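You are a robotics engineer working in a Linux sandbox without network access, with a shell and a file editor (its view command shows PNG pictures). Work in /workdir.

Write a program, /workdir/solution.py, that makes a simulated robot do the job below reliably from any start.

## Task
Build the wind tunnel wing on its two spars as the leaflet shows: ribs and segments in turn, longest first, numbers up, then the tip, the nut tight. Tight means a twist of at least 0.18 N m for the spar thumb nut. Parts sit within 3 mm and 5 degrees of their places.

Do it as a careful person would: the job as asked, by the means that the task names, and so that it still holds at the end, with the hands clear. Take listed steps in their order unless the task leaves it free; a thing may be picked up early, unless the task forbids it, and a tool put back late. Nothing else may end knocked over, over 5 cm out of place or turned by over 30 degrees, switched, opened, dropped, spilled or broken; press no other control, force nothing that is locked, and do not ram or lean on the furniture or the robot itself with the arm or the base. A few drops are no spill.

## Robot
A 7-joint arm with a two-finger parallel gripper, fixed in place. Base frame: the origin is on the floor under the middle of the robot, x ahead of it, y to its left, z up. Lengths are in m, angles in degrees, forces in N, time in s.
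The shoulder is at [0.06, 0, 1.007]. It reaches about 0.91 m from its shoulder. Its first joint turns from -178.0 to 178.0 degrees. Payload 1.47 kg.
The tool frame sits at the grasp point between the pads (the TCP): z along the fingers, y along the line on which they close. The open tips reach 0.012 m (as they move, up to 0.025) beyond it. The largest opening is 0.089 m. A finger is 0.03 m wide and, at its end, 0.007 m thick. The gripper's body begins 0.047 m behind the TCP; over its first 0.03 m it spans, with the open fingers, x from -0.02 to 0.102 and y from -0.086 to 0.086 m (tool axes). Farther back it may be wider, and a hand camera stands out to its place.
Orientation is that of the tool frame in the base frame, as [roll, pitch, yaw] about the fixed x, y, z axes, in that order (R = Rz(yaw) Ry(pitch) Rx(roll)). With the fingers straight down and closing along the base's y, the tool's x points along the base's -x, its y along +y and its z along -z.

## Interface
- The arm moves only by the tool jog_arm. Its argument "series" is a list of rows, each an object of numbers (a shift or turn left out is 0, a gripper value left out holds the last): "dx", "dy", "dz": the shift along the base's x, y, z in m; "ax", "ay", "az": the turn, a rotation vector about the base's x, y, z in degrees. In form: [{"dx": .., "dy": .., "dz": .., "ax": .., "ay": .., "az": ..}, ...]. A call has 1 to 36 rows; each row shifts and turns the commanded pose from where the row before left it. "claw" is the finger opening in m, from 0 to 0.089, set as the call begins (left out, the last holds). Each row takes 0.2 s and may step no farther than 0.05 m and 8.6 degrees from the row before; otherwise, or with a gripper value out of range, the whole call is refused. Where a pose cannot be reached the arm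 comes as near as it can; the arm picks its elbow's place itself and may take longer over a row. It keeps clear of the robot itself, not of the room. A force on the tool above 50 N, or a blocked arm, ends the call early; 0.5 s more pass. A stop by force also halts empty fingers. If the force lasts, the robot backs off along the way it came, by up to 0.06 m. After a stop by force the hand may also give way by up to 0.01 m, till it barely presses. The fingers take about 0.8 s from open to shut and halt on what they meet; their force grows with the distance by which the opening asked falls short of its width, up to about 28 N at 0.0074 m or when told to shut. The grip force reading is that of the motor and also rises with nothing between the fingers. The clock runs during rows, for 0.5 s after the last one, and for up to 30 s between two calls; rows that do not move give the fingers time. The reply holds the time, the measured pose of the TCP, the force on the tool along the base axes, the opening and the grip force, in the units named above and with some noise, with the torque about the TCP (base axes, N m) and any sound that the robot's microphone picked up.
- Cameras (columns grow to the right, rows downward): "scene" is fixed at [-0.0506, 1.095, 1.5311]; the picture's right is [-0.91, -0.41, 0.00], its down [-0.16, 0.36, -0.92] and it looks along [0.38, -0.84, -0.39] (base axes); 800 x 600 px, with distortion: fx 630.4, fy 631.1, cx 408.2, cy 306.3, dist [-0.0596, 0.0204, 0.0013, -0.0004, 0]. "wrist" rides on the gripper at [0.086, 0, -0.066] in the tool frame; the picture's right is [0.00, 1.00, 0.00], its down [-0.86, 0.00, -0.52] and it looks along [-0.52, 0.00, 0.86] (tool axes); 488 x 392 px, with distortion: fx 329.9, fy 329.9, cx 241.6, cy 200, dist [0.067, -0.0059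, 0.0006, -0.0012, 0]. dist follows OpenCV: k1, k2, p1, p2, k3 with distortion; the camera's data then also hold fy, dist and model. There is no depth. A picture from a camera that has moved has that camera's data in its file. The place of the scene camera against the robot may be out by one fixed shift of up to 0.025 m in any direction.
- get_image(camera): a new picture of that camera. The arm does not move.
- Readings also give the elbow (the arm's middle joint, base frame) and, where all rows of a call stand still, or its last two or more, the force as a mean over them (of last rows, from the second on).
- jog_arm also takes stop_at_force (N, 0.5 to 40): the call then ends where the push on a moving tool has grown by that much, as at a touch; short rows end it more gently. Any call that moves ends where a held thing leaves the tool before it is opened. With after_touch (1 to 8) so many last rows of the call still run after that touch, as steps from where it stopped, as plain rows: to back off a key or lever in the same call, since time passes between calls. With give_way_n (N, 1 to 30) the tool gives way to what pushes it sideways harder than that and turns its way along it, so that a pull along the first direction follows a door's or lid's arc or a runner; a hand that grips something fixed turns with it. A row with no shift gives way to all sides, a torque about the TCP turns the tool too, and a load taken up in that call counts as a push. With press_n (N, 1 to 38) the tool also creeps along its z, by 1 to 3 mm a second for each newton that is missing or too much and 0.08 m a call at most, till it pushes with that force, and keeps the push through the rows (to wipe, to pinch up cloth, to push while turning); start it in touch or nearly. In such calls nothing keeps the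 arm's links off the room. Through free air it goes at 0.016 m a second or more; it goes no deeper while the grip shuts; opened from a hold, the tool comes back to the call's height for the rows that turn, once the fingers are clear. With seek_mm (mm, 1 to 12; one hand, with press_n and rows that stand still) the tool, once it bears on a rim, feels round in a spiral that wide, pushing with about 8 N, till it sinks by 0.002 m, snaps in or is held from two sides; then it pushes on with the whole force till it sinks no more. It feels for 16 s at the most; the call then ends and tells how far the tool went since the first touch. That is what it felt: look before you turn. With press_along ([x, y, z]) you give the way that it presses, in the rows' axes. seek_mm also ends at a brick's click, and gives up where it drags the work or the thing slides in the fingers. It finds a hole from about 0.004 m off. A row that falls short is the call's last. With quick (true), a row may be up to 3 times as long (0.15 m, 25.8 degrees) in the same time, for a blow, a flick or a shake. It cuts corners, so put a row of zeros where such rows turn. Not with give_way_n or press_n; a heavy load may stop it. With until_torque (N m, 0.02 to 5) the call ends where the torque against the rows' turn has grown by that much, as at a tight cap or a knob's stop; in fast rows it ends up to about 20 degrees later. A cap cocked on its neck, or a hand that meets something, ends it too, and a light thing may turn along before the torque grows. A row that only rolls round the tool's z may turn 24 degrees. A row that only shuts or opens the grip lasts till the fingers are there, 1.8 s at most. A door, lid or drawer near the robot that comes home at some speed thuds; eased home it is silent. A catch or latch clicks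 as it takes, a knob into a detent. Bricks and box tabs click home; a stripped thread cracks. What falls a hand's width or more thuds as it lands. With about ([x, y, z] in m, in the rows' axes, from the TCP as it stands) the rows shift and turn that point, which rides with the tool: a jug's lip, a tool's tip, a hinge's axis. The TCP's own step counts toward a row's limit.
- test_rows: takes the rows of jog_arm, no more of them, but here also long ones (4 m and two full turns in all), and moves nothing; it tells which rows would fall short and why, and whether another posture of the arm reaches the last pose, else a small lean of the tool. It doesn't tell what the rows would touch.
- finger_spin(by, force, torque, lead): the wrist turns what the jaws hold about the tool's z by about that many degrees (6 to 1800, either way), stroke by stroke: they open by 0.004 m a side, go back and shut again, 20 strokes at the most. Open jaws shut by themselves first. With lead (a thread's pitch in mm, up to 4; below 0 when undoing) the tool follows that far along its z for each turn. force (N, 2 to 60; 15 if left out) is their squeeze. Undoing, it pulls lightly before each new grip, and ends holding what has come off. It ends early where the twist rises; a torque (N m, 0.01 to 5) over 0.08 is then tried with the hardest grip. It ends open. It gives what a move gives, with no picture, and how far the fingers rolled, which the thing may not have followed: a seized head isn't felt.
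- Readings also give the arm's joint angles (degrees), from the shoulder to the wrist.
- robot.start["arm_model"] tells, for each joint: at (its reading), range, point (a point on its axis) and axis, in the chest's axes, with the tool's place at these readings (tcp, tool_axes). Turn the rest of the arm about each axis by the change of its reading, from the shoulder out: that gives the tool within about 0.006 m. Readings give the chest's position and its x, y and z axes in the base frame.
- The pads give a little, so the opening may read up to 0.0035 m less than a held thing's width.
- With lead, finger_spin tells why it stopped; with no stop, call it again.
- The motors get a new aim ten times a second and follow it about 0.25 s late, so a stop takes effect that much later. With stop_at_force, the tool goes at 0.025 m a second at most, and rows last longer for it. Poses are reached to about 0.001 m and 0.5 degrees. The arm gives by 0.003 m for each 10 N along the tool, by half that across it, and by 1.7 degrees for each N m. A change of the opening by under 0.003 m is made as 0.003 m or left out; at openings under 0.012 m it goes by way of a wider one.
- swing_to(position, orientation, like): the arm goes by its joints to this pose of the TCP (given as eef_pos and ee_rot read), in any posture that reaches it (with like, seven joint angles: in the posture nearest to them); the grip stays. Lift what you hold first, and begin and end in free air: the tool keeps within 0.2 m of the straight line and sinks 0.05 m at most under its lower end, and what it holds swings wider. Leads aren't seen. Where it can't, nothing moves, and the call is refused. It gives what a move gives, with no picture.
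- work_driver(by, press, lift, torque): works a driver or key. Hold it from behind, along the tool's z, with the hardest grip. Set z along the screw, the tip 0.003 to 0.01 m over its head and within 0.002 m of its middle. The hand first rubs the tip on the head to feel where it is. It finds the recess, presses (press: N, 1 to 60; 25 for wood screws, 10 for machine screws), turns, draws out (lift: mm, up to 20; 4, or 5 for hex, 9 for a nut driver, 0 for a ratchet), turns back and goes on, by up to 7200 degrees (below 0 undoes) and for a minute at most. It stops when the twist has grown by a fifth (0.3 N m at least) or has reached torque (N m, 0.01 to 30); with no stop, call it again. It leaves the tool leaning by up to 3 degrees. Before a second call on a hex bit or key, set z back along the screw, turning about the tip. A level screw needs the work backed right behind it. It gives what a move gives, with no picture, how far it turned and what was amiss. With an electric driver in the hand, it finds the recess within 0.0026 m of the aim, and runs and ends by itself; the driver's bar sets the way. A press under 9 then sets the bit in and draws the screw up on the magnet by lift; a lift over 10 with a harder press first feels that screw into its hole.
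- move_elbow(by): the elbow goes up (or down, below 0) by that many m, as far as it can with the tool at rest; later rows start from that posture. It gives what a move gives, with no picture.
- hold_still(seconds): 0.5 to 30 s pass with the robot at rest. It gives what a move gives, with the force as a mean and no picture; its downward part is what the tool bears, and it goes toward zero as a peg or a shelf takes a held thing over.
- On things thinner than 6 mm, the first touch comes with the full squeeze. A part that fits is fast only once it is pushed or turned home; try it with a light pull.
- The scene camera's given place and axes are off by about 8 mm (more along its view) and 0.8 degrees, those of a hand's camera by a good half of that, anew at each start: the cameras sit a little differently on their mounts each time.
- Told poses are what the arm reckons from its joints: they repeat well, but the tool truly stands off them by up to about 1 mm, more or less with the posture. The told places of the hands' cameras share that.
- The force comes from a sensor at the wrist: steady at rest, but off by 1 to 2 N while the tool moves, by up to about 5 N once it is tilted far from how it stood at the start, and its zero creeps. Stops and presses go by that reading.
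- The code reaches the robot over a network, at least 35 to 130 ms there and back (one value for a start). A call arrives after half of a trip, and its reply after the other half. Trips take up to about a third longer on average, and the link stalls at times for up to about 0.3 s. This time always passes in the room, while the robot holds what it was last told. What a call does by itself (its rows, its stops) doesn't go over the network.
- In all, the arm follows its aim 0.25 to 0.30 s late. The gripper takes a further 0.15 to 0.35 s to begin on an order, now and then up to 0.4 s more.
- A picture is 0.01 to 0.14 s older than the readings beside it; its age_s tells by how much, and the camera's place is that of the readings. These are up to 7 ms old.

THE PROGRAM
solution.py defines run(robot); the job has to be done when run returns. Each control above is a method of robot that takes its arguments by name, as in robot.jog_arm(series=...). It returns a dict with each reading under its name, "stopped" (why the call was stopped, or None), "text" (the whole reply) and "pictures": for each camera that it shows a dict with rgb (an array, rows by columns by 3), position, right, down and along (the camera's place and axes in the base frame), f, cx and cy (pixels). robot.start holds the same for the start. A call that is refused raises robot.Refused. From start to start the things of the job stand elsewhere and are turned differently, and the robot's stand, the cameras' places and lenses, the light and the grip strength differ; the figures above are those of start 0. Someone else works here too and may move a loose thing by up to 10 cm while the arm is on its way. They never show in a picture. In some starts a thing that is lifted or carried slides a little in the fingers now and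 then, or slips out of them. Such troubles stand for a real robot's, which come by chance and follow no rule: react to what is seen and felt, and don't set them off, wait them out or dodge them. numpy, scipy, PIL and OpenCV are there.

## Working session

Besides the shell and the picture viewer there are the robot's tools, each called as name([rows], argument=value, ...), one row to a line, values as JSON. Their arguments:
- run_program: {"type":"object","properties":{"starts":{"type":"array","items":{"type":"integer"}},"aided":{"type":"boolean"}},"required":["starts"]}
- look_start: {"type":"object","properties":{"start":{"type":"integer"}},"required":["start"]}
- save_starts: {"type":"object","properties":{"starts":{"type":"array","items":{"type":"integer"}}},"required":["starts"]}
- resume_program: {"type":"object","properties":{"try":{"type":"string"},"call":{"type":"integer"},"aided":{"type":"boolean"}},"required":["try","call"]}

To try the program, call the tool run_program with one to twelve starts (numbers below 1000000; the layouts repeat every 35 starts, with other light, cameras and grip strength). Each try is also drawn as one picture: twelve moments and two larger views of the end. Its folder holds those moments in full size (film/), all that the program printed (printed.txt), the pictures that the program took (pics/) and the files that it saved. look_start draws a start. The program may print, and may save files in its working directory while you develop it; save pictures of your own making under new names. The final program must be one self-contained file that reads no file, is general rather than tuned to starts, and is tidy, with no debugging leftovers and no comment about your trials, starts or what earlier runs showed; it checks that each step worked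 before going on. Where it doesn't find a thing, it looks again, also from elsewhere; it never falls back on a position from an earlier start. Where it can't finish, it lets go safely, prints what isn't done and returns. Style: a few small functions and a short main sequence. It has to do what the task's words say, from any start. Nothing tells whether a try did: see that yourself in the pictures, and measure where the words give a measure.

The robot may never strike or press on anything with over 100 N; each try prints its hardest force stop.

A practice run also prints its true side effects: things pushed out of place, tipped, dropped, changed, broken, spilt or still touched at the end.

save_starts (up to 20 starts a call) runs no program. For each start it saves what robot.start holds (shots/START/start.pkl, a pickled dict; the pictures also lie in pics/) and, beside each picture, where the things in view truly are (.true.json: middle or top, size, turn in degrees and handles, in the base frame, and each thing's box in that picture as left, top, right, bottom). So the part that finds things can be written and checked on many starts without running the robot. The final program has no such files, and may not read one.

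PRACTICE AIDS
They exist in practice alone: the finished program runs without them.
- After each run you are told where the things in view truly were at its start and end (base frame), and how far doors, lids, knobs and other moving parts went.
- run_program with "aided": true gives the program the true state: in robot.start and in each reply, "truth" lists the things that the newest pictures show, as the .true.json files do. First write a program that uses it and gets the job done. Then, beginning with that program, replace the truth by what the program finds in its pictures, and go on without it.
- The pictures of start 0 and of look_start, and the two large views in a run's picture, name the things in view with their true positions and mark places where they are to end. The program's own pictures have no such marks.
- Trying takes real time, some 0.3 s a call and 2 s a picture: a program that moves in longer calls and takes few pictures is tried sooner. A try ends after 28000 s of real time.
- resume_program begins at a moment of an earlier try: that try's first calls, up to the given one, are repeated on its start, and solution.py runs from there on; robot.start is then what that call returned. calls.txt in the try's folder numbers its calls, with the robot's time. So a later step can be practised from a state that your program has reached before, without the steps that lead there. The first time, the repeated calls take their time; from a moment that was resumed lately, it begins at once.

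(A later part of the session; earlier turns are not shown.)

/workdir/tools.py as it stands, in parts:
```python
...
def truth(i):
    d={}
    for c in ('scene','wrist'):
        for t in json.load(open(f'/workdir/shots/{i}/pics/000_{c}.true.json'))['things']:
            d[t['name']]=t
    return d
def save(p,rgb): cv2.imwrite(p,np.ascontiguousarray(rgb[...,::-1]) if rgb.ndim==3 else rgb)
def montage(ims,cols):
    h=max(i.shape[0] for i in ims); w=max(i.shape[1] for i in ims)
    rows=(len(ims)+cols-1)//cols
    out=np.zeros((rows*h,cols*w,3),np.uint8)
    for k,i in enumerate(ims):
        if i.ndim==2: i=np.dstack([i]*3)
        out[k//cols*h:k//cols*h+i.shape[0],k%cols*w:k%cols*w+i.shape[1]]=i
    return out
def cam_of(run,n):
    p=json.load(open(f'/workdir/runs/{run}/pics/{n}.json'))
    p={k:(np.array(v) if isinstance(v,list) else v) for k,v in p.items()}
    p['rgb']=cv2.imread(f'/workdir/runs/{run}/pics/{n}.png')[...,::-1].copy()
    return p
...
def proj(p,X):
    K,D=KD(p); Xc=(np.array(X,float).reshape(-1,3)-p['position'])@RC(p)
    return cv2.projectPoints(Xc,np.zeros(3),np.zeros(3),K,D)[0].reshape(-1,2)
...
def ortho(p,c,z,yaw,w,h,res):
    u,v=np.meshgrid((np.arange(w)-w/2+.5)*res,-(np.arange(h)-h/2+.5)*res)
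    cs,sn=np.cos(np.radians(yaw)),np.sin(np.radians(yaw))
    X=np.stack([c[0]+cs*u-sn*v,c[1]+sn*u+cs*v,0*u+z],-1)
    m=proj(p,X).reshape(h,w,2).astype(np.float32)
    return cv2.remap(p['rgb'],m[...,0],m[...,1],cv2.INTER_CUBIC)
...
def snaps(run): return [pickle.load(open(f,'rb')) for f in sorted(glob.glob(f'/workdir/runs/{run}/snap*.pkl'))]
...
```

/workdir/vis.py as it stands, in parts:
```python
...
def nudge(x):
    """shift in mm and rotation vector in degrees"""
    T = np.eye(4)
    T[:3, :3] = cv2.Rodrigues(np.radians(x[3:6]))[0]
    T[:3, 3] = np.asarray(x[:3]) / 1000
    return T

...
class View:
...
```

```bash
cd /workdir && cat solution.py | tail -80; ls runs/011_start2 runs/011_start2/*/; cat runs/011_start2/printed.txt; cat runs/011_start2/calls.txt
```

```text
class Arm:
    def __init__(s, robot):
        s.r=robot; s.last=robot.start; s.n=0
        s.sync()
        s.model=robot.start.get('arm_model'); s.chest=np.array(robot.start['chest position'])
    def sync(s):
        s.p=np.array(s.last['eef_pos']); s.R=rot_of(s.last)
    def fk(s,q):
        m=s.model; p=np.array(m['tcp']); R=Rot.from_matrix(np.array(m['tool_axes']).T)
        for a,c,d in reversed(list(zip(m['axis'],m['point'],q-np.array(m['at'])))):
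            T=Rot.from_rotvec(np.array(a)*d,degrees=True); p=T.apply(p-c)+c; R=T*R
        return p+s.chest,R
    def ik(s,p,R):
        az=np.degrees(np.arctan2(p[1],p[0]-0.06)); x=R.apply([1,0,0])
        q7=(az-np.degrees(np.arctan2(x[1],x[0]))+180)%360-180
        def f(q):
            P,Q=s.fk(q); return np.r_[(P-p)*1000,(Q*R.inv()).as_rotvec()*300,q[2]*0.01]
        lim=np.array(s.model['range'])
        r=least_squares(f,[az,30,0,80,0,70,np.clip(q7,-160,160)],bounds=(lim[:,0]+8,lim[:,1]-8))
        return r.x,r.cost
    def swing(s,p,R):
        q,c=s.ik(np.array(p),R)
        s.last=s.r.swing_to(position=list(map(float,p)),orientation=R.as_euler('xyz',degrees=True).tolist(),like=q.tolist())
        s.p=np.array(p,float); s.R=R
        s.log('swing %s %.2f'%(q.round(),c),p)
    def log(s,w,p):
        l=s.last
        print(w,np.round(p,4),'err',np.round((l['eef_pos']-s.p)*1000,1),np.round((rot_of(l)*s.R.inv()).as_rotvec(degrees=True),1),(l['stopped'] or '')[:40],'F',l['contact_force'],'T',l['wrist_torque'],'op',l['opening'],l['grasp_force'],'q',np.round(l['joint angles']),'t',l['t'])
    def rows(s,p,R,step=0.04,turn=8):
        d=np.array(p)-s.p; a=(R*s.R.inv()).as_rotvec(degrees=True)
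        n=int(max(1,np.ceil(np.linalg.norm(d)/step),np.ceil(np.linalg.norm(a)/turn)))
        return [dict(zip(('dx','dy','dz','ax','ay','az'),map(float,np.r_[d,a]/n)))]*n
    def go(s,p,R=None,step=0.04,still=0,**k):
        R=s.R if R is None else R
        rows=s.rows(p,R,step)+[{}]*still
        for i in range(0,len(rows),36):
            s.last=s.r.jog_arm(series=rows[i:i+36],**k)
            if s.last['stopped']: break
        s.p=np.array(p,float); s.R=R
        s.log('go',p)
        if s.last['stopped'] or np.linalg.norm(s.last['eef_pos']-s.p)>0.003:
            print('   ',s.last['text'].split('\n')[0][:200] if not s.last['stopped'] else '',[k for k in s.last if k not in s.r.start]); s.sync()
        return s.last
    def snap(s,cam='wrist'):
        s.last=s.r.hold_still(seconds=0.5)
        r=s.r.get_image(camera=cam)
        pickle.dump((r['pictures'][cam],{k:v for k,v in s.last.items() if k!='pictures'},r.get('truth')),open(f'snap{s.n:03d}.pkl','wb')); s.n+=1
        return r
def aim(X,d,R): return np.array(X)-R.apply(CAM+d*LOOK)
def reach(p,R):
    V=np.array(p)-[0.06,0,1.007]; z=R.apply([0,0,1]); a=0.247-V@z; rho=np.sqrt(V@V-(V@z)**2)
    return np.hypot(rho-0.076,a)
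def turn_to(a,p,yaw0,yaw1,tilt,lean=0):
    n=int(np.ceil(abs(yaw1-yaw0)/100))or 1; p0=a.p.copy()
    for i in range(1,n+1): a.go(p0+(np.array(p)-p0)*i/n,down(yaw0+(yaw1-yaw0)*i/n,tilt,lean))
def settle(a,p,R):
    for i in range(5):
        e=np.array(p)-a.last['eef_pos']
        if np.linalg.norm(e[:2])<0.0003: break
        a.go(a.p+e*0.7)
def run(robot):
    a=Arm(robot)
    a.go(a.p+[0,0,0.003])
    c=a.p.copy()
    for d in ([0.002,0,0],[-0.002,0,0],[0,0.003,0],[0,-0.002,0]):
        a.go(c+[0,0.001,0]+d,step=0.0005,still=3)
    a.go(c+[0.0,0.0012,0]); a.snap()
    for i in range(4):
        a.go(a.p+[0,0,-0.002],still=2)
        if a.last['contact_force'][2]>5: return
    c=a.p.copy()
    for d in ([0.002,0,0],[-0.002,0,0],[0,0.002,0],[0,-0.002,0],[0,0,0]):
        a.go(c+d,step=0.0005,still=3)
    for z in (0.90,0.86,0.82,0.78,0.756):
        r=a.go(a.p+[0,0,z+0.0216-a.p[2]],step=0.004,stop_at_force=6)
        if r['stopped']: break
    a.snap(); a.snap('scene')
    a.go(a.p,claw=0.05,still=4); a.snap()
    a.go(a.p+[0,0.05,0.03]); a.snap()
    a.go(a.p+[0,0,0.2]); a.snap()
runs/011_start2:
calls.txt
film
film.png
pics
printed.txt
snap000.pkl
snap001.pkl
snap002.pkl
snap003.pkl
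snap004.pkl
snap005.pkl
solution.py

runs/011_start2/film/:
00_29s.png
01_37s.png
02_43s.png
03_43s.png
04_48s.png
05_55s.png
06_60s.png
07_68s.png
08_72s.png
09_72s.png
10_77s.png
11_80s.png

runs/011_start2/pics/:
039_wrist.json
039_wrist.png
057_wrist.json
057_wrist.png
059_scene.json
059_scene.png
062_wrist.json
062_wrist.png
066_wrist.json
066_wrist.png
069_wrist.json
069_wrist.png
go [ 0.6511 -0.0696  0.9634] err [-0.3  0.1  0.2] [0. 0. 0.]  F [0.3, 0.4, -0.6] T [-0.05, 0.05, 0.0] op 0.0353 19.9 q [  5.  24.  -9.  87.  -9.  69. -90.] t 31.4
go [ 0.6531 -0.0686  0.9634] err [-1.  -0.2  0. ] [-0.1  0.1 -0. ]  F [-2.2, -0.6, 0.0] T [-0.03, 0.08, -0.04] op 0.0353 19.3 q [  5.  24.  -9.  86.  -9.  69. -90.] t 33.6
go [ 0.6491 -0.0686  0.9634] err [ 1.  -0.2  0. ] [-0.  -0.2  0.1]  F [2.6, 0.6, -0.3] T [-0.04, -0.06, 0.06] op 0.0353 19.8 q [  5.  24.  -9.  87.  -9.  68. -90.] t 36.6
go [ 0.6511 -0.0656  0.9634] err [ 0. -2.  0.] [-0.2  0.  -0.1]  F [-0.7, -3.0, -0.2] T [-0.08, 0.0, 0.01] op 0.0353 19.5 q [  5.  24.  -9.  87.  -9.  69. -90.] t 39.4
go [ 0.6511 -0.0706  0.9634] err [ 0.3  0.8 -0.3] [ 0.1 -0.1  0.1]  F [0.5, 2.8, -0.4] T [-0.01, -0.03, 0.02] op 0.0353 19.8 q [  4.  24.  -9.  87.  -9.  69. -90.] t 42.8
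go [ 0.6511 -0.0684  0.9634] err [ 0.8 -1.4 -0.3] [0. 0. 0.]  F [-0.3, 0.8, 0.3] T [-0.03, 0.08, -0.03] op 0.0353 19.7 q [  4.  24.  -9.  86.  -9.  69. -90.] t 43.7
go [ 0.6511 -0.0684  0.9614] err [ 0.3 -0.2 -0.4] [0. 0. 0.]  F [0.1, 0.2, -0.1] T [-0.04, 0.02, 0.0] op 0.0353 20.1 q [  5.  24.  -9.  87.  -9.  68. -90.] t 46.1
go [ 0.6511 -0.0684  0.9594] err [ 0.2 -0.3 -0.1] [0. 0. 0.]  F [0.1, 0.3, -0.1] T [-0.04, 0.0, 0.01] op 0.0353 19.5 q [  5.  24.  -9.  87.  -9.  68. -90.] t 47.3
go [ 0.6511 -0.0684  0.9574] err [ 0.5 -0.2 -0.3] [0. 0. 0.]  F [-0.1, 0.2, -0.3] T [-0.04, -0.02, 0.0] op 0.0353 20.1 q [  5.  24.  -9.  87.  -9.  68. -90.] t 48.5
go [ 0.6511 -0.0684  0.9554] err [ 0.2 -0.4 -0.4] [0. 0. 0.]  F [0.0, -0.1, -0.1] T [0.01, -0.01, 0.01] op 0.0353 20.0 q [  5.  24.  -9.  88.  -9.  68. -90.] t 49.7
go [ 0.6531 -0.0684  0.9554] err [-1.2 -0.6 -0.5] [-0.1  0.3 -0.5]  F [-6.2, 0.6, 1.2] T [-0.03, 0.1, -0.21] op 0.0353 20.0 q [  5.  25.  -9.  87.  -9.  68. -89.] t 51.9
go [ 0.6491 -0.0684  0.9554] err [ 1.4 -0.4  0.5] [-0.  -0.1  0. ]  F [1.5, 0.0, 0.3] T [-0.04, -0.05, 0.04] op 0.0353 19.6 q [  5.  24.  -8.  88.  -9.  67. -90.] t 55.0
go [ 0.6511 -0.0664  0.9554] err [ 0.4 -1.7 -0.4] [-0.2  0.  -0.1]  F [-0.7, -2.4, 0.0] T [-0.08, -0.02, 0.0] op 0.0353 19.6 q [  5.  25.  -8.  88.  -9.  68. -89.] t 57.4
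go [ 0.6511 -0.0704  0.9554] err [ 0.4  1.  -0.5] [-0.  -0.  -0.1]  F [-1.8, 1.7, 0.2] T [0.04, 0.03, -0.07] op 0.0353 19.7 q [  4.  25.  -8.  87.  -9.  68. -90.] t 60.4
go [ 0.6511 -0.0684  0.9554] err [ 0.3 -1.  -0.6] [0. 0. 0.]  F [-0.5, 0.5, -0.2] T [0.0, -0.02, -0.01] op 0.0353 19.5 q [  4.  25.  -8.  88.  -9.  68. -90.] t 62.6
go [ 0.6511 -0.0684  0.9216] err [ 0.4 -0.7 -0.5] [-0.1  0.  -0.1]  F [-1.1, -0.1, 0.0] T [-0.04, 0.05, -0.05] op 0.0353 19.1 q [  4.  26.  -8.  91. -10.  63. -88.] t 65.0
go [ 0.6511 -0.0684  0.8816] err [0.4 0.2 0. ] [0. 0. 0.]  F [-0.2, 0.0, 0.0] T [-0.01, 0.0, 0.01] op 0.0353 20.2 q [  4.  28.  -8.  94. -10.  57. -88.] t 67.8
go [ 0.6511 -0.0684  0.8416] err [ 0.5 -0.3 26.5] [0. 0. 0.] stopped in row 6: the force on the tool  F [-0.6, 0.4, 0.5] T [-0.05, 0.05, -0.04] op 0.0353 20.3 q [  4.  29.  -8.  95. -10.  56. -87.] t 69.7
     ["joints allow a turn about the tool's z of", 'stopped in row 6']
go [ 0.6516 -0.0687  0.8681] err [ 0.  -0.1  0. ] [0. 0. 0.]  F [-0.2, 0.2, -0.5] T [-0.05, -0.02, 0.01] op 0.0498 0.1 q [  4.  29.  -8.  95. -10.  56. -87.] t 74.0
go [ 0.6516 -0.0187  0.8981] err [-0.4 -0.5 -0.3] [-0.1 -0.1 -0.1]  F [0.0, 0.1, 0.1] T [-0.04, 0.01, 0.0] op 0.0498 0.2 q [  8.  27.  -7.  93. -11.  61. -83.] t 76.2
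go [ 0.6516 -0.0187  1.0981] err [ 0.4  0.1 -1.1] [0. 0. 0.]  F [0.1, 0.0, -0.3] T [0.0, 0.0, 0.0] op 0.0498 0.1 q [  7.  26.  -6.  61. -10.  93. -88.] t 79.2
1 6.4 s swing_to
2 8.2 s jog_arm
3 9.3 s hold_still
4 9.4 s get_image
5 10.4 s jog_arm
6 12.0 s jog_arm
7 14.4 s jog_arm
8 15.5 s hold_still
9 15.6 s get_image
10 16.6 s jog_arm
11 17.7 s hold_still
12 17.8 s get_image
13 19.5 s jog_arm
14 22.6 s jog_arm
15 24.0 s jog_arm
16 24.8 s jog_arm
17 25.9 s hold_still
18 25.9 s get_image
19 27.2 s jog_arm
20 28.4 s jog_arm
21 29.5 s jog_arm
22 30.6 s hold_still
23 31.4 s jog_arm
24 33.6 s jog_arm
25 36.6 s jog_arm
26 39.4 s jog_arm
27 42.8 s jog_arm
28 43.7 s jog_arm
29 44.8 s hold_still
30 44.8 s get_image
31 46.1 s jog_arm
32 47.3 s jog_arm
33 48.5 s jog_arm
34 49.7 s jog_arm
35 51.9 s jog_arm
36 55.0 s jog_arm
37 57.4 s jog_arm
38 60.4 s jog_arm
39 62.6 s jog_arm
40 65.0 s jog_arm
41 67.8 s jog_arm
42 69.7 s jog_arm
43 70.7 s hold_still
44 70.8 s get_image
45 71.9 s hold_still
46 72.0 s get_image
47 74.0 s jog_arm
48 75.1 s hold_still
49 75.2 s get_image
50 76.2 s jog_arm
51 77.2 s hold_still
52 77.3 s get_image
53 79.2 s jog_arm
54 80.2 s hold_still
55 80.3 s get_image
```

```bash
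cd /workdir && python3 -c "
from tools import *
ims=[cv2.imread(f'runs/011_start2/pics/{n}_wrist.png')[...,::-1] for n in ('039','057','062','066','069')]
s=cv2.imread('runs/011_start2/pics/059_scene.png')[...,::-1]
p=cam_of('011_start2','059_scene'); u,v=proj(p,[0.651,-0.07,0.9])[0].astype(int)
c=cv2.resize(s[v-65:v+65,u-81:u+81],(488,392),interpolation=cv2.INTER_CUBIC)
save('tmp/m.png',montage(ims+[c],3))
"
```

```text
(no output)
```

View /workdir/tmp/m.png

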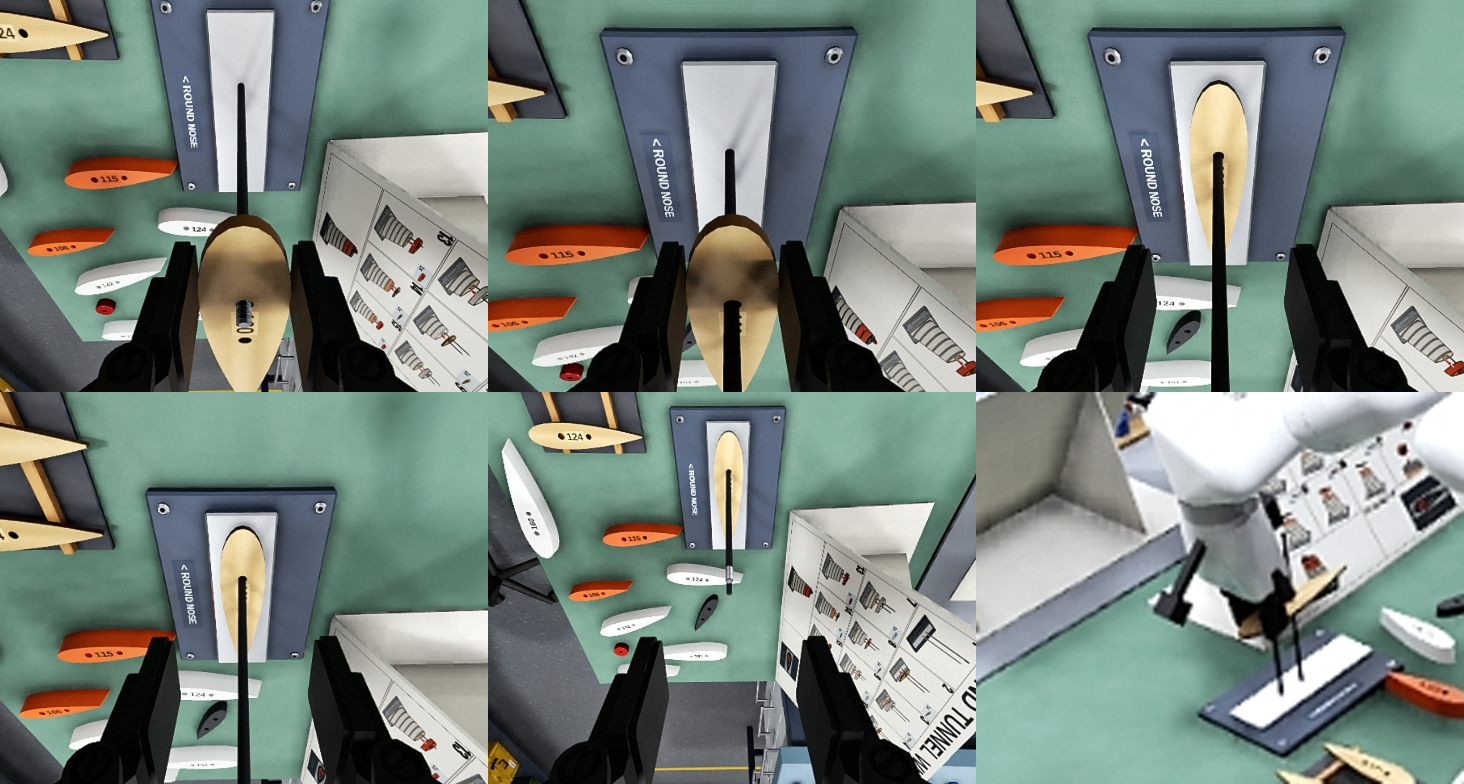

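View /workdir/runs/011_start2/film.png

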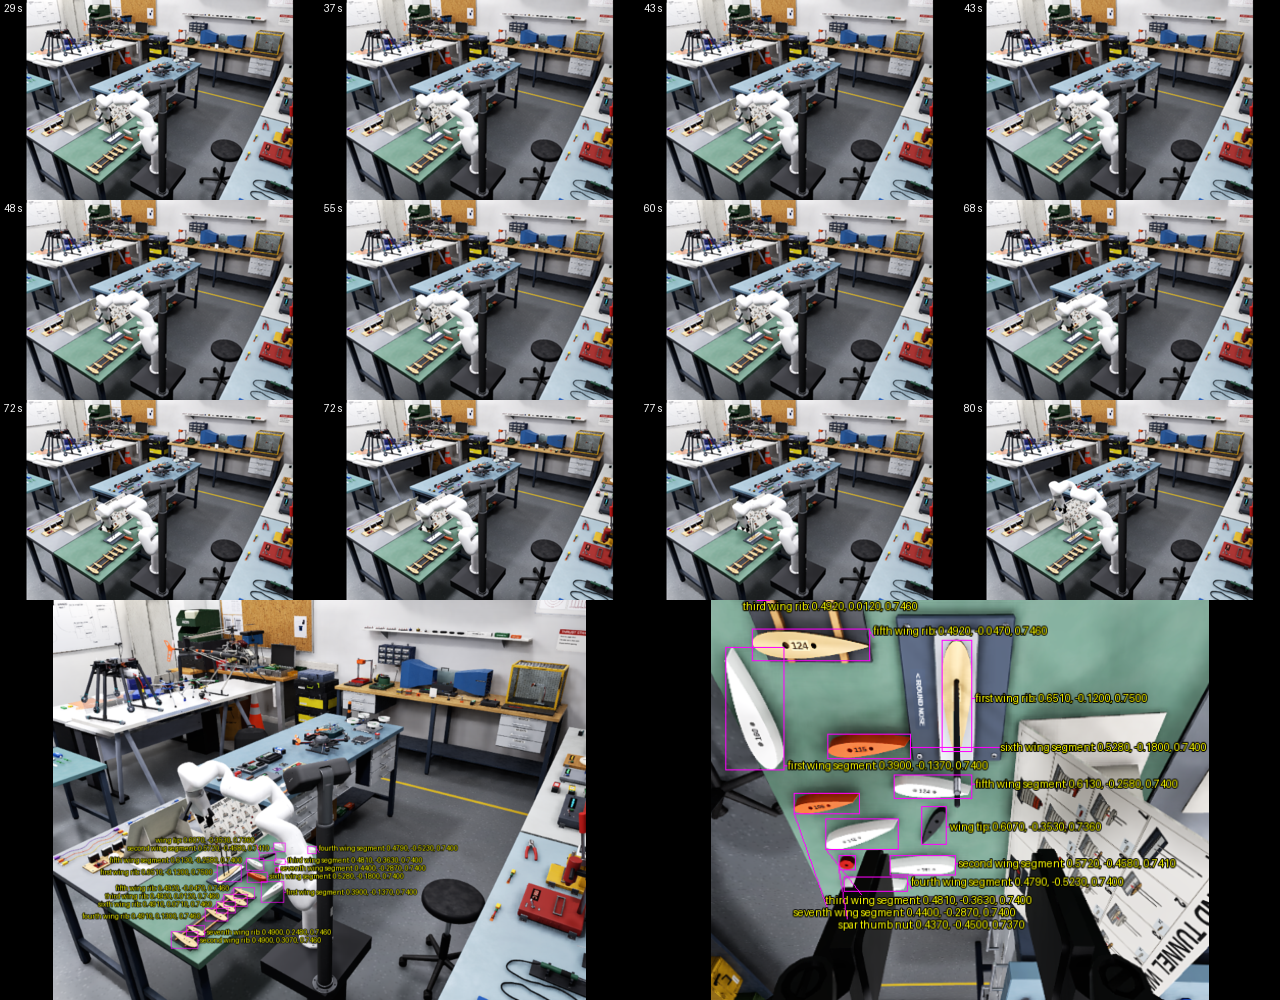

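```bash
cd /workdir && cat tmp/lay.py; python3 -c "
from tools import *
for i in (0,2):
  for k,t in truth(i).items(): print(i,t)
" | cut -c1-260; ls tmp; ls runs
```

```text
import sys; sys.path.insert(0,'/workdir')
from tools import *
ims=[]
for i in range(35):
    s=load(i);t=truth(i)
    res=0.0028
    W,H=480,250
    o=ortho(s['pictures']['wrist'],(0.66,-0.05),0.742,-90,W,H,res)
    o2=ortho(s['pictures']['scene'],(0.66,-0.05),0.742,-90,W,H,res)
    w=dict(s['pictures']['wrist']); w['rgb']=np.full_like(w['rgb'],255); w['rgb'][255:,:110]=0; w['rgb'][255:,345:]=0
    m=ortho(w,(0.66,-0.05),0.742,-90,W,H,res)
    o=np.where(m>250,o,o2).copy()
    px=lambda x,y:(int(W/2-(y+0.05)/res),int(H/2-(x-0.66)/res))
    cv2.circle(o,px(0.06,0),int(0.725/res),(255,255,0),1)
    for n,v in t.items():
        if 'rib' in n: continue
        c=np.array(v['centre'][:2]);d=np.array([np.cos(np.radians(v['yaw'])),np.sin(np.radians(v['yaw']))])*v['size'][0]/2
        cv2.line(o,px(*(c-d)),px(*(c+d)),(255,0,255),1);cv2.circle(o,px(*(c-d)),3,(0,0,255),-1)
    cv2.putText(o,str(i),(5,20),0,0.7,(255,255,0),2)
    ims.append(o)
save('tmp/m1.png',montage(ims[:20],4));save('tmp/m2.png',montage(ims[20:],4))
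0 {'name': 'first wing rib', 'centre': [0.607, 0.303, 0.746], 'size': [0.16, 0.035, 0.005], 'yaw': -2.0, 'tilt': 0, 'foot_top_z': [0.744, 0.749], 'box': [338, 203, 363, 272]}
0 {'name': 'first wing segment', 'centre': [0.543, -0.254, 0.74], 'size': [0.16, 0.035, 0.021], 'yaw': -77.0, 'tilt': 0, 'foot_top_z': [0.73, 0.751], 'box': [-5, 193, 86, 221]}
0 {'name': 'second wing rib', 'centre': [0.611, 0.42, 0.746], 'size': [0.151, 0.033, 0.005], 'yaw': -2.0, 'tilt': 0, 'foot_top_z': [0.744, 0.749], 'box': [399, 207, 430, 273]}
0 {'name': 'second wing segment', 'centre': [0.74, -0.109, 0.741], 'size': [0.151, 0.033, 0.021], 'yaw': 166.0, 'tilt': 0, 'foot_top_z': [0.73, 0.751], 'box': [129, 258, 148, 317]}
0 {'name': 'third wing rib', 'centre': [0.6, 0.126, 0.746], 'size': [0.142, 0.031, 0.005], 'yaw': -2.0, 'tilt': 0, 'foot_top_z': [0.744, 0.749], 'box': [246, 204, 263, 266]}
0 {'name': 'third wing segment', 'centre': [0.747, -0.189, 0.74], 'size': [0.142, 0.031, 0.021], 'yaw': -6.0, 'tilt': 0, 'foot_top_z': [0.73, 0.751], 'box': [89, 263, 110, 318]}
0 {'name': 'fourth wing rib', 'centre': [0.605, 0.244, 0.746], 'size': [0.133, 0.03, 0.005], 'yaw': -2.0, 'tilt': 0, 'foot_top_z': [0.744, 0.749], 'box': [309, 208, 328, 266]}
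0 {'name': 'fourth wing segment', 'centre': [0.646, -0.382, 0.74], 'size': [0.133, 0.03, 0.021], 'yaw': -1.0, 'tilt': 0, 'foot_top_z': [0.73, 0.751], 'box': [-13, 235, 1, 283]}
0 {'name': 'fifth wing rib', 'centre': [0.598, 0.067, 0.746], 'size': [0.124, 0.028, 0.005], 'yaw': -2.0, 'tilt': 0, 'foot_top_z': [0.744, 0.749], 'box': [215, 207, 230, 262]}
0 {'name': 'fifth wing segment', 'centre': [0.56, -0.012, 0.741], 'size': [0.124, 0.028, 0.021], 'yaw': 21.0, 'tilt': 0, 'foot_top_z': [0.73, 0.751], 'box': [160, 186, 194, 244]}
0 {'name': 'sixth wing rib', 'centre': [0.602, 0.185, 0.746], 'size': [0.115, 0.026, 0.005], 'yaw': -2.0, 'tilt': 0, 'foot_top_z': [0.744, 0.749], 'box': [279, 211, 294, 262]}
0 {'name': 'sixth wing segment', 'centre': [0.632, -0.265, 0.74], 'size': [0.115, 0.026, 0.021], 'yaw': 97.0, 'tilt': 0, 'foot_top_z': [0.73, 0.751], 'box': [15, 241, 80, 260]}
0 {'name': 'seventh wing rib', 'centre': [0.609, 0.361, 0.746], 'size': [0.106, 0.024, 0.005], 'yaw': -2.0, 'tilt': 0, 'foot_top_z': [0.744, 0.749], 'box': [371, 216, 391, 255]}
0 {'name': 'seventh wing segment', 'centre': [0.778, -0.312, 0.74], 'size': [0.106, 0.024, 0.021], 'yaw': -80.0, 'tilt': 0, 'foot_top_z': [0.73, 0.751]}
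0 {'name': 'wing tip', 'centre': [0.479, 0.17, 0.736], 'size': [0.097, 0.022, 0.012], 'yaw': -107.0, 'tilt': 0, 'foot_top_z': [0.73, 0.742], 'box': [254, 168, 307, 188]}
0 {'name': 'spar thumb nut', 'centre': [0.487, -0.097, 0.737], 'size': [0.027, 0.027, 0.014], 'yaw': -109.0, 'tilt': 0, 'foot_top_z': [0.73, 0.744], 'box': [116, 172, 135, 189]}
2 {'name': 'first wing rib', 'centre': [0.491, 0.188, 0.746], 'size': [0.16, 0.035, 0.005], 'yaw': 0.0, 'tilt': 0, 'foot_top_z': [0.744, 0.749]}
2 {'name': 'first wing segment', 'centre': [0.39, -0.137, 0.74], 'size': [0.16, 0.035, 0.021], 'yaw': 86.0, 'tilt': 0, 'foot_top_z': [0.73, 0.751], 'box': [309, 106, 426, 137]}
2 {'name': 'second wing rib', 'centre': [0.49, 0.306, 0.746], 'size': [0.151, 0.033, 0.005], 'yaw': 0.0, 'tilt': 0, 'foot_top_z': [0.744, 0.749]}
2 {'name': 'second wing segment', 'centre': [0.572, -0.458, 0.741], 'size': [0.151, 0.033, 0.021], 'yaw': -179.0, 'tilt': 0, 'foot_top_z': [0.73, 0.751], 'box': [144, 189, 170, 269]}
2 {'name': 'third wing rib', 'centre': [0.492, 0.011, 0.746], 'size': [0.142, 0.031, 0.005], 'yaw': 0.0, 'tilt': 0, 'foot_top_z': [0.744, 0.749], 'box': [440, 144, 480, 229]}
2 {'name': 'third wing segment', 'centre': [0.481, -0.363, 0.74], 'size': [0.142, 0.031, 0.021], 'yaw': 21.0, 'tilt': 0, 'foot_top_z': [0.73, 0.751], 'box': [185, 139, 227, 219]}
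2 {'name': 'fourth wing rib', 'centre': [0.491, 0.129, 0.746], 'size': [0.133, 0.03, 0.005], 'yaw': 0.0, 'tilt': 0, 'foot_top_z': [0.744, 0.749]}
2 {'name': 'fourth wing segment', 'centre': [0.479, -0.523, 0.74], 'size': [0.133, 0.03, 0.021], 'yaw': 1.0, 'tilt': 0, 'foot_top_z': [0.73, 0.751], 'box': [84, 138, 116, 220]}
2 {'name': 'fifth wing rib', 'centre': [0.492, -0.048, 0.746], 'size': [0.124, 0.028, 0.005], 'yaw': 0.0, 'tilt': 0, 'foot_top_z': [0.744, 0.749], 'box': [405, 151, 434, 225]}
2 {'name': 'fifth wing segment', 'centre': [0.613, -0.258, 0.74], 'size': [0.124, 0.028, 0.021], 'yaw': -6.0, 'tilt': 0, 'foot_top_z': [0.73, 0.751], 'box': [266, 217, 284, 278]}
2 {'name': 'sixth wing rib', 'centre': [0.491, 0.07, 0.746], 'size': [0.115, 0.026, 0.005], 'yaw': 0.0, 'tilt': 0, 'foot_top_z': [0.744, 0.749], 'box': [482, 174, 494, 222]}
2 {'name': 'sixth wing segment', 'centre': [0.528, -0.18, 0.74], 'size': [0.115, 0.026, 0.021], 'yaw': 5.0, 'tilt': 0, 'foot_top_z': [0.73, 0.751], 'box': [316, 173, 335, 238]}
2 {'name': 'seventh wing rib', 'centre': [0.49, 0.247, 0.746], 'size': [0.106, 0.024, 0.005], 'yaw': 0.0, 'tilt': 0, 'foot_top_z': [0.744, 0.749]}
2 {'name': 'seventh wing segment', 'centre': [0.44, -0.287, 0.74], 'size': [0.106, 0.024, 0.021], 'yaw': 10.0, 'tilt': 0, 'foot_top_z': [0.73, 0.751], 'box': [248, 121, 266, 189]}
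2 {'name': 'wing tip', 'centre': [0.607, -0.353, 0.736], 'size': [0.097, 0.022, 0.012], 'yaw': -117.0, 'tilt': 0, 'foot_top_z': [0.73, 0.742], 'box': [193, 234, 244, 259]}
2 {'name': 'spar thumb nut', 'centre': [0.437, -0.45, 0.737], 'size': [0.027, 0.027, 0.014], 'yaw': 65.0, 'tilt': 0, 'foot_top_z': [0.73, 0.744], 'box': [137, 145, 158, 166]}
V.pkl
ct.py
geo.py
ih.py
lay.py
m.png
m1.png
m2.png
sh.py
spar.py
spar2.py
002_start1
004_start0
005_start0
006_start2
007_start2
008_start2
009_start2
010_start2
011_start2
```

View /workdir/start0/pics/000_wrist.png

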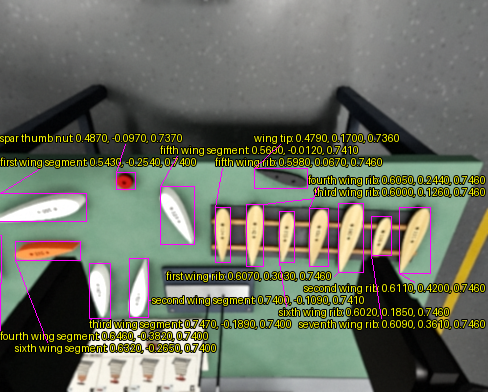

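View /workdir/tmp/m1.png

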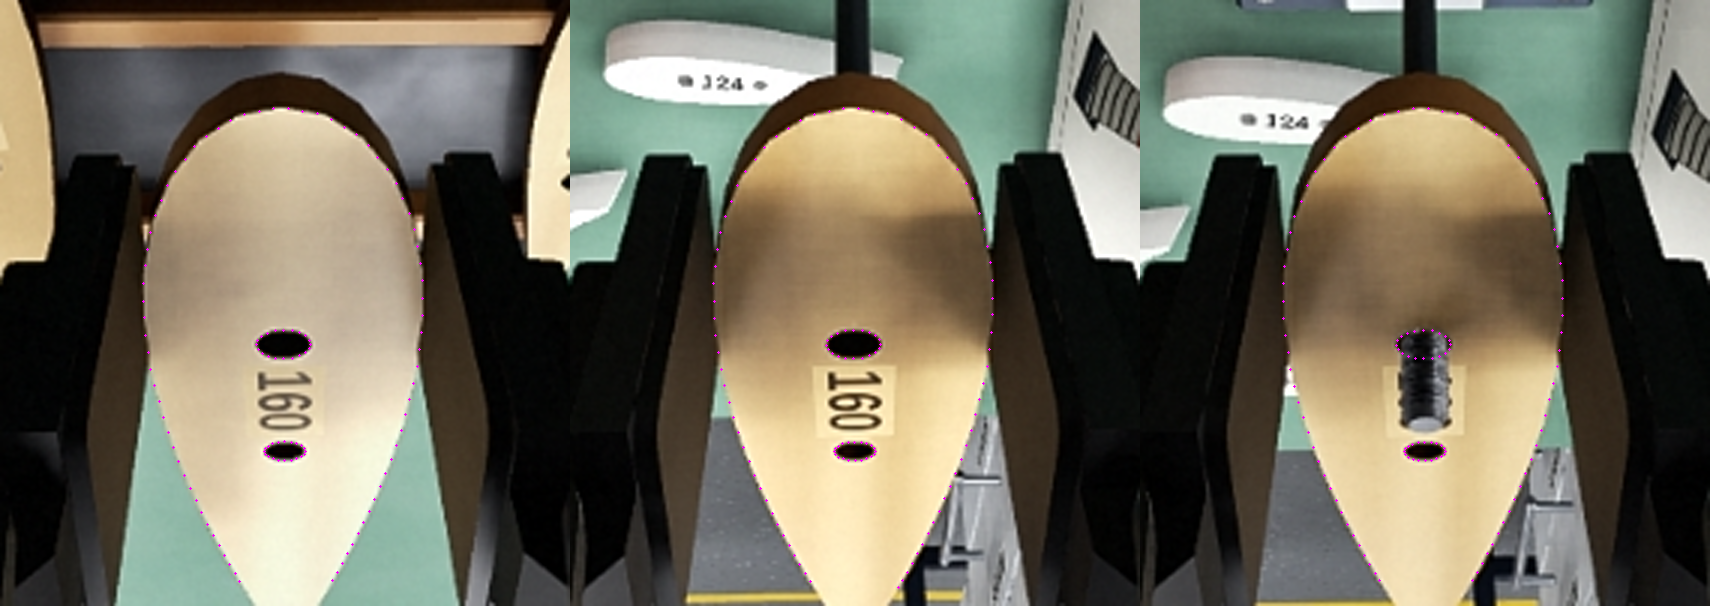

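View /workdir/tmp/m2.png

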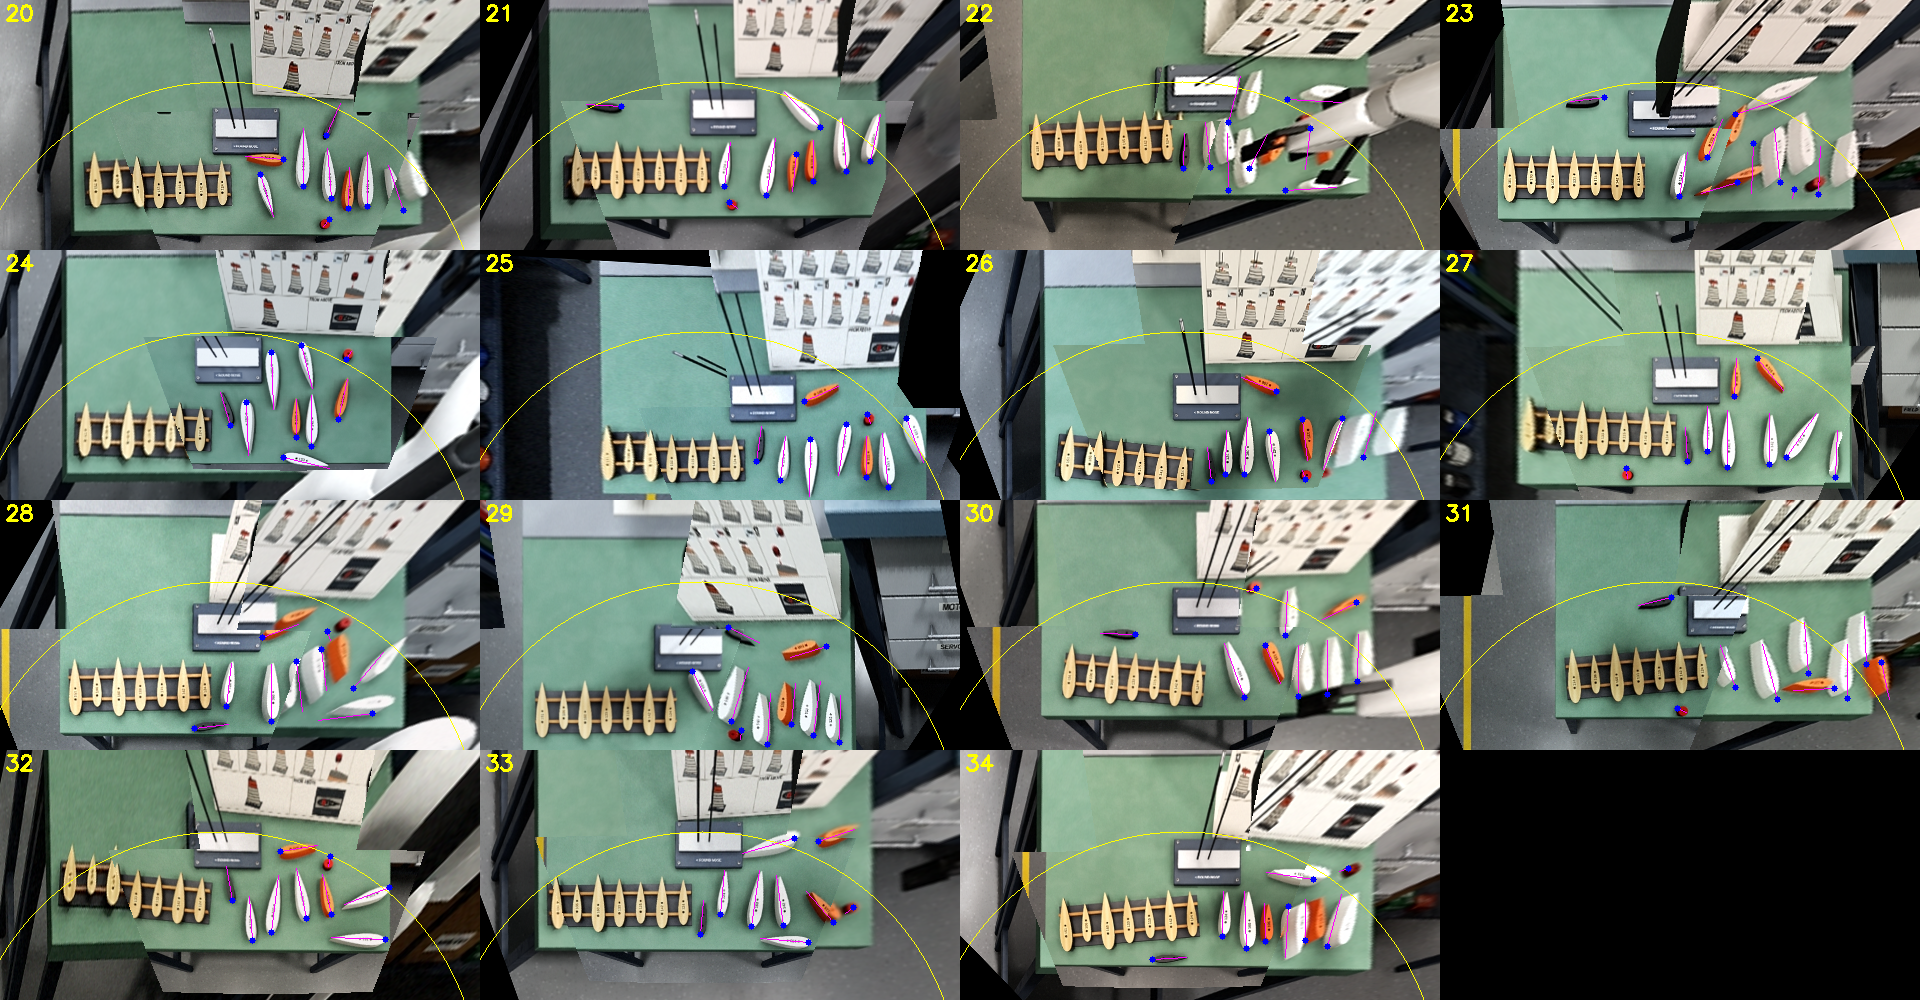

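```bash
cd /workdir && cat tmp/geo.py | head -60; cat tmp/spar2.py; python3 -c "
from tools import *
for r in ('004_start0','005_start0','006_start2','007_start2','008_start2'):
  for i,(p,l,t) in enumerate(snaps(r)): print(r,i,p['position'].round(3),p['along'].round(2),np.round(l['ee_rot']),l['opening'])
"
```

```text
import sys; sys.path.insert(0,'/workdir')
from tools import *
from scipy.spatial.transform import Rotation as Rot
from scipy.optimize import least_squares
from scipy.ndimage import map_coordinates, gaussian_filter1d
ORD='first second third fourth fifth sixth seventh'.split()
def project(p,X,m):
    R=RC(p); Xc=((X-p['position'])@R-m[:3])@Rot.from_rotvec(m[3:]).as_matrix()
    x,y=Xc[:,0]/Xc[:,2],Xc[:,1]/Xc[:,2]; k1,k2,p1,p2,k3=p['dist']; r=x*x+y*y; g=1+k1*r+k2*r*r
    return np.c_[p['f']*(x*g+2*p1*x*y+p2*(r+2*x*x))+p['cx'],p['fy']*(y*g+p1*(r+2*y*y)+2*p2*x*y)+p['cy']]
def foil(c,G):
    u=(1-np.cos(np.linspace(0,np.pi,19)))/2
    y=5*G['t']*c*(0.2969*np.sqrt(u)-0.126*u-0.3516*u**2+0.2843*u**3-0.1036*u**4)+G['te']*u+G['add']*(u>0)
    return np.c_[np.r_[u,u[::-1]]*c-G['h']*c,np.r_[-y,y[::-1]]]
def samples(poly,z):
    a,b=np.r_[poly[:18],poly[19:-1]],np.r_[poly[1:19],poly[20:]]
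    P=np.concatenate([a+(b-a)*f for f in (.17,.5,.83)]);T=np.tile(b-a,(3,1));T/=np.linalg.norm(T,axis=1)[:,None]
    return np.c_[P,np.full(len(P),z)],np.c_[T,np.zeros(len(P))]
def model(kind,c,G):
    h={'rib':.005,'seg':.021,'tip':.012}[kind]; ct=c-{'rib':0,'seg':G['tap'],'tip':G['tap2']}[kind]
    P,T=samples(foil(ct,G),h);K=[0]*len(P)
    if kind!='rib':
        P2,T2=samples(foil(c,G),0);P=np.r_[P,P2];T=np.r_[T,T2];K+=[1]*len(P2)
    a=np.linspace(0,2*np.pi,16,endpoint=False)
    for x,r in ((0,G['r1']),(G['sp'],G['r2'])):
        P=np.r_[P,np.c_[x+r*np.cos(a),r*np.sin(a),0*a+h]];T=np.r_[T,np.c_[np.sin(a),-np.cos(a),0*a]];K+=[2]*16
    return P,T,np.array(K)
def place(P,q,z):
    return Rot.from_rotvec([0,0,q[2]]).apply(P)+[q[0],q[1],z]
def find(p,uv,n,L):
    s=np.arange(-L-2,L+2.01,0.25); g=(uv[:,None]+s[None,:,None]*n[:,None]).astype(np.float32)
    pr=cv2.remap(p['lin'],g[...,0],g[...,1],cv2.INTER_CUBIC)
    d=np.linalg.norm(gaussian_filter1d(pr,2.4,axis=1,order=1),axis=2)*4
    k=np.argmax((d*np.exp(-.5*(s/L)**2))[:,8:-8],1)+8;i=np.arange(len(k))
    for _ in range(3): k=np.clip(k+(d[i,k+1]>d[i,k])-(d[i,k-1]>d[i,k]).astype(int),2,len(s)-3)
    a,b,c=d[i,k-1],d[i,k],d[i,k+1]
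    return s[k]+0.25*np.clip((a-c)/(2*(a-2*b+c)-1e-9),-1,1),b
def free(uv):
    u,v=uv.T
    return (u>4)&(u<484)&(v>4)&(v<388)&~((v>250)&((u<130)|(u>350)))
def run(name,idx,gamma=1,fitG=True):
    S=snaps(name); G=dict(t=.22,te=.0005,add=0,h=.28,tap=.009,tap2=.008,r1=.0033,r2=.0028,sp=.03)
    parts={};views=[]
    for i in idx:
        p,l,tr=S[i];p['lin']=((p['rgb']/255.)**gamma).astype(np.float32);views.append(p)
        for t in tr:
            if 'nut' in t['name']: continue
            kind='rib' if 'rib' in t['name'] else 'seg' if 'seg' in t['name'] else 'tip'
            c=t['size'][0];y=np.radians(t['yaw'])
            parts.setdefault(t['name'],dict(kind=kind,c=c,z=.744 if kind=='rib' else .73,q=np.array([t['centre'][0]-.22*c*np.cos(y),t['centre'][1]-.22*c*np.sin(y),y]),v=[]))['v'].append(p)
    m=np.zeros(6);bias=0;names=list(parts);gk=list(G)
    for it,L in enumerate((14,10,6,4,3,2,2,2)):
        obs=[]
        for j,nm in enumerate(names):
            t=parts[nm];P,T,K=model(t['kind'],t['c'],G);X=place(P,t['q'],t['z']);X2=place(P+T*1e-4,t['q'],t['z'])
            for p in t['v']:
                uv=project(p,X,m);d=project(p,X2,m)-uv;n=np.c_[-d[:,1],d[:,0]]/np.linalg.norm(d,axis=1)[:,None]
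                N=np.cross(X2-X,[0,0,1]);ok=free(uv)&((K!=1)|(np.sum(N*(p['position']-X),1)>0))&((K!=2)|(L<5))&((X-p['position'])@p['along']>.07)
                if ok.sum()<50: continue
                o,g=find(p,uv[ok],n[ok],L)
import sys; sys.path.insert(0,'/workdir');sys.path.insert(0,'/workdir/tmp')
from geo import *
S=snaps('006_start2')
m=np.r_[np.array([-1.0,1.1,-2.6])/1000,np.radians([.44,.2,.15])]
def cor(p):
    q=dict(p);R=RC(p);q['position']=p['position']+R@m[:3];R=R@Rot.from_rotvec(m[3:]).as_matrix();q['right'],q['down'],q['along']=R.T
    q['lin']=(p['rgb']/255.).astype(np.float32);return q
V=[cor(S[i][0]) for i in (7,8,9,13)]
C=((243,270),(318,265),(165,265),(163,350))
f=lambda k,x,y:np.array([C[k][0]-30+(x-480*k+.5)/8-.5,C[k][1]-45+(y+.5)/8-.5])
F=tri(V,[f(0,248,442),f(1,754,476),f(2,1194,484),f(3,1638,519)]);print('front top',F)
Rr=tri(V[:3],[f(0,247,480),f(1,649,512),f(2,1298,519)]);print('rear top',Rr)
print('silver',tri(V,[f(0,250,232),f(1,712,265),f(2,1240,270),f(3,1695,205)]))
V=[cor(S[i][0]) for i in (8,9,11,12,13)]
for c,r0 in ((F[0],.0025),(Rr[0],.002)):
    x=np.r_[c[:2],0,0,r0]
    z=np.linspace(.76,.925,60)
    def pts(x,p):
        A=np.c_[x[0]+x[2]*(z-.93),x[1]+x[3]*(z-.93),z];v=A[0]-p['position'];n=np.array([-v[1],v[0],0])/np.hypot(*v[:2])
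        return proj(p,np.r_[A+n*x[4],A-n*x[4]])
    for L in (3,2,2):
        obs=[]
        for p in V:
            uv=pts(x,p);d=uv[59]-uv[0];n=np.tile(np.array([-d[1],d[0]])/np.linalg.norm(d),(120,1));ok=free(uv)
            o,g=find(p,uv,n,L);obs.append((p,uv+o[:,None]*n,n,ok*np.clip(g/.08,0,1)))
        r=least_squares(lambda x:np.concatenate([w*np.sum((pts(x,p)-t)*n,1) for p,t,n,w in obs]),x,loss='cauchy',f_scale=.3,x_scale='jac');x=r.x
    print(x*1000,np.median(abs(r.fun)))
a=ortho(cor(S[10][0]),F[0][:2],0.744,90,1000,640,0.00025)
b=ortho(cor(S[13][0]),F[0][:2],0.744,90,1000,640,0.00025)
c=ortho(cor(S[3][0]),(0.491,0.129),0.744,0,1000,640,0.0002)
d=ortho(cor(S[6][0]),(0.491,0.129),0.744,0,1000,640,0.0002)
save('tmp/m1.png',montage([a,b,c,d],2))Traceback (most recent call last):
  File "<string>", line 4, in <module>
    for i,(p,l,t) in enumerate(snaps(r)): print(r,i,p['position'].round(3),p['along'].round(2),np.round(l['ee_rot']),l['opening'])
          ^^^^^^^
ValueError: too many values to unpack (expected 3)
```

```bash
cd /workdir && python3 -c "
from tools import *
from vis import *
S=snaps('006_start2')
for i,s in enumerate(S): p=s[0]; print(i,p['position'].round(3),p['along'].round(2))
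M=nudge([-0.9,1.1,-3.0,.445,.13,.28])
def cor(p):
    q=dict(p);T=View(p).told@M;q['position']=T[:3,3];q['right'],q['down'],q['along']=T[:3,:3].T;return q
ims=[]
for i in (2,3,4,5,6,7):
    o=ortho(cor(S[i][0]),(0.491,0.129),0.734,0,640,400,0.00025).copy()
    for k in range(-7,8): cv2.line(o,(320+40*k,0),(320+40*k,12),(255,0,255),1)
    ims.append(o)
save('tmp/m.png',montage(ims,3))
"
```

```text
0 [0.435 0.129 0.939] [ 0.28 -0.   -0.96]
1 [0.332 0.13  0.899] [ 0.72 -0.   -0.69]
2 [0.417 0.203 0.918] [ 0.37 -0.37 -0.86]
3 [0.492 0.202 0.933] [-0.01 -0.36 -0.93]
4 [0.543 0.181 0.933] [-0.26 -0.25 -0.93]
5 [0.564 0.13  0.933] [-0.36  0.   -0.93]
6 [0.492 0.057 0.933] [-0.01  0.36 -0.93]
7 [0.651 0.055 1.048] [-0.   -0.68 -0.73]
8 [0.612 0.055 1.048] [-0.   -0.68 -0.73]
9 [0.691 0.055 1.048] [-0.   -0.68 -0.73]
10 [0.651 0.1   1.008] [-0.   -0.68 -0.73]
11 [0.612 0.1   1.009] [-0.   -0.68 -0.73]
12 [0.691 0.099 1.008] [-0.   -0.68 -0.73]
13 [ 0.503 -0.049  1.008] [ 0.68 -0.   -0.73]
14 [ 0.341 -0.154  0.924] [ 0.26  0.09 -0.96]
15 [ 0.391 -0.204  0.919] [ 0.    0.36 -0.93]
16 [ 0.391 -0.304  0.924] [ 0.26  0.09 -0.96]
17 [ 0.44  -0.354  0.92 ] [-0.    0.36 -0.93]
18 [ 0.557 -0.37   0.921] [ 0.26  0.09 -0.96]
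19 [ 0.607 -0.421  0.916] [ 0.    0.36 -0.93]
20 [ 0.387 -0.468  0.922] [ 0.26  0.1  -0.96]
21 [ 0.436 -0.518  0.917] [-0.    0.36 -0.93]
```

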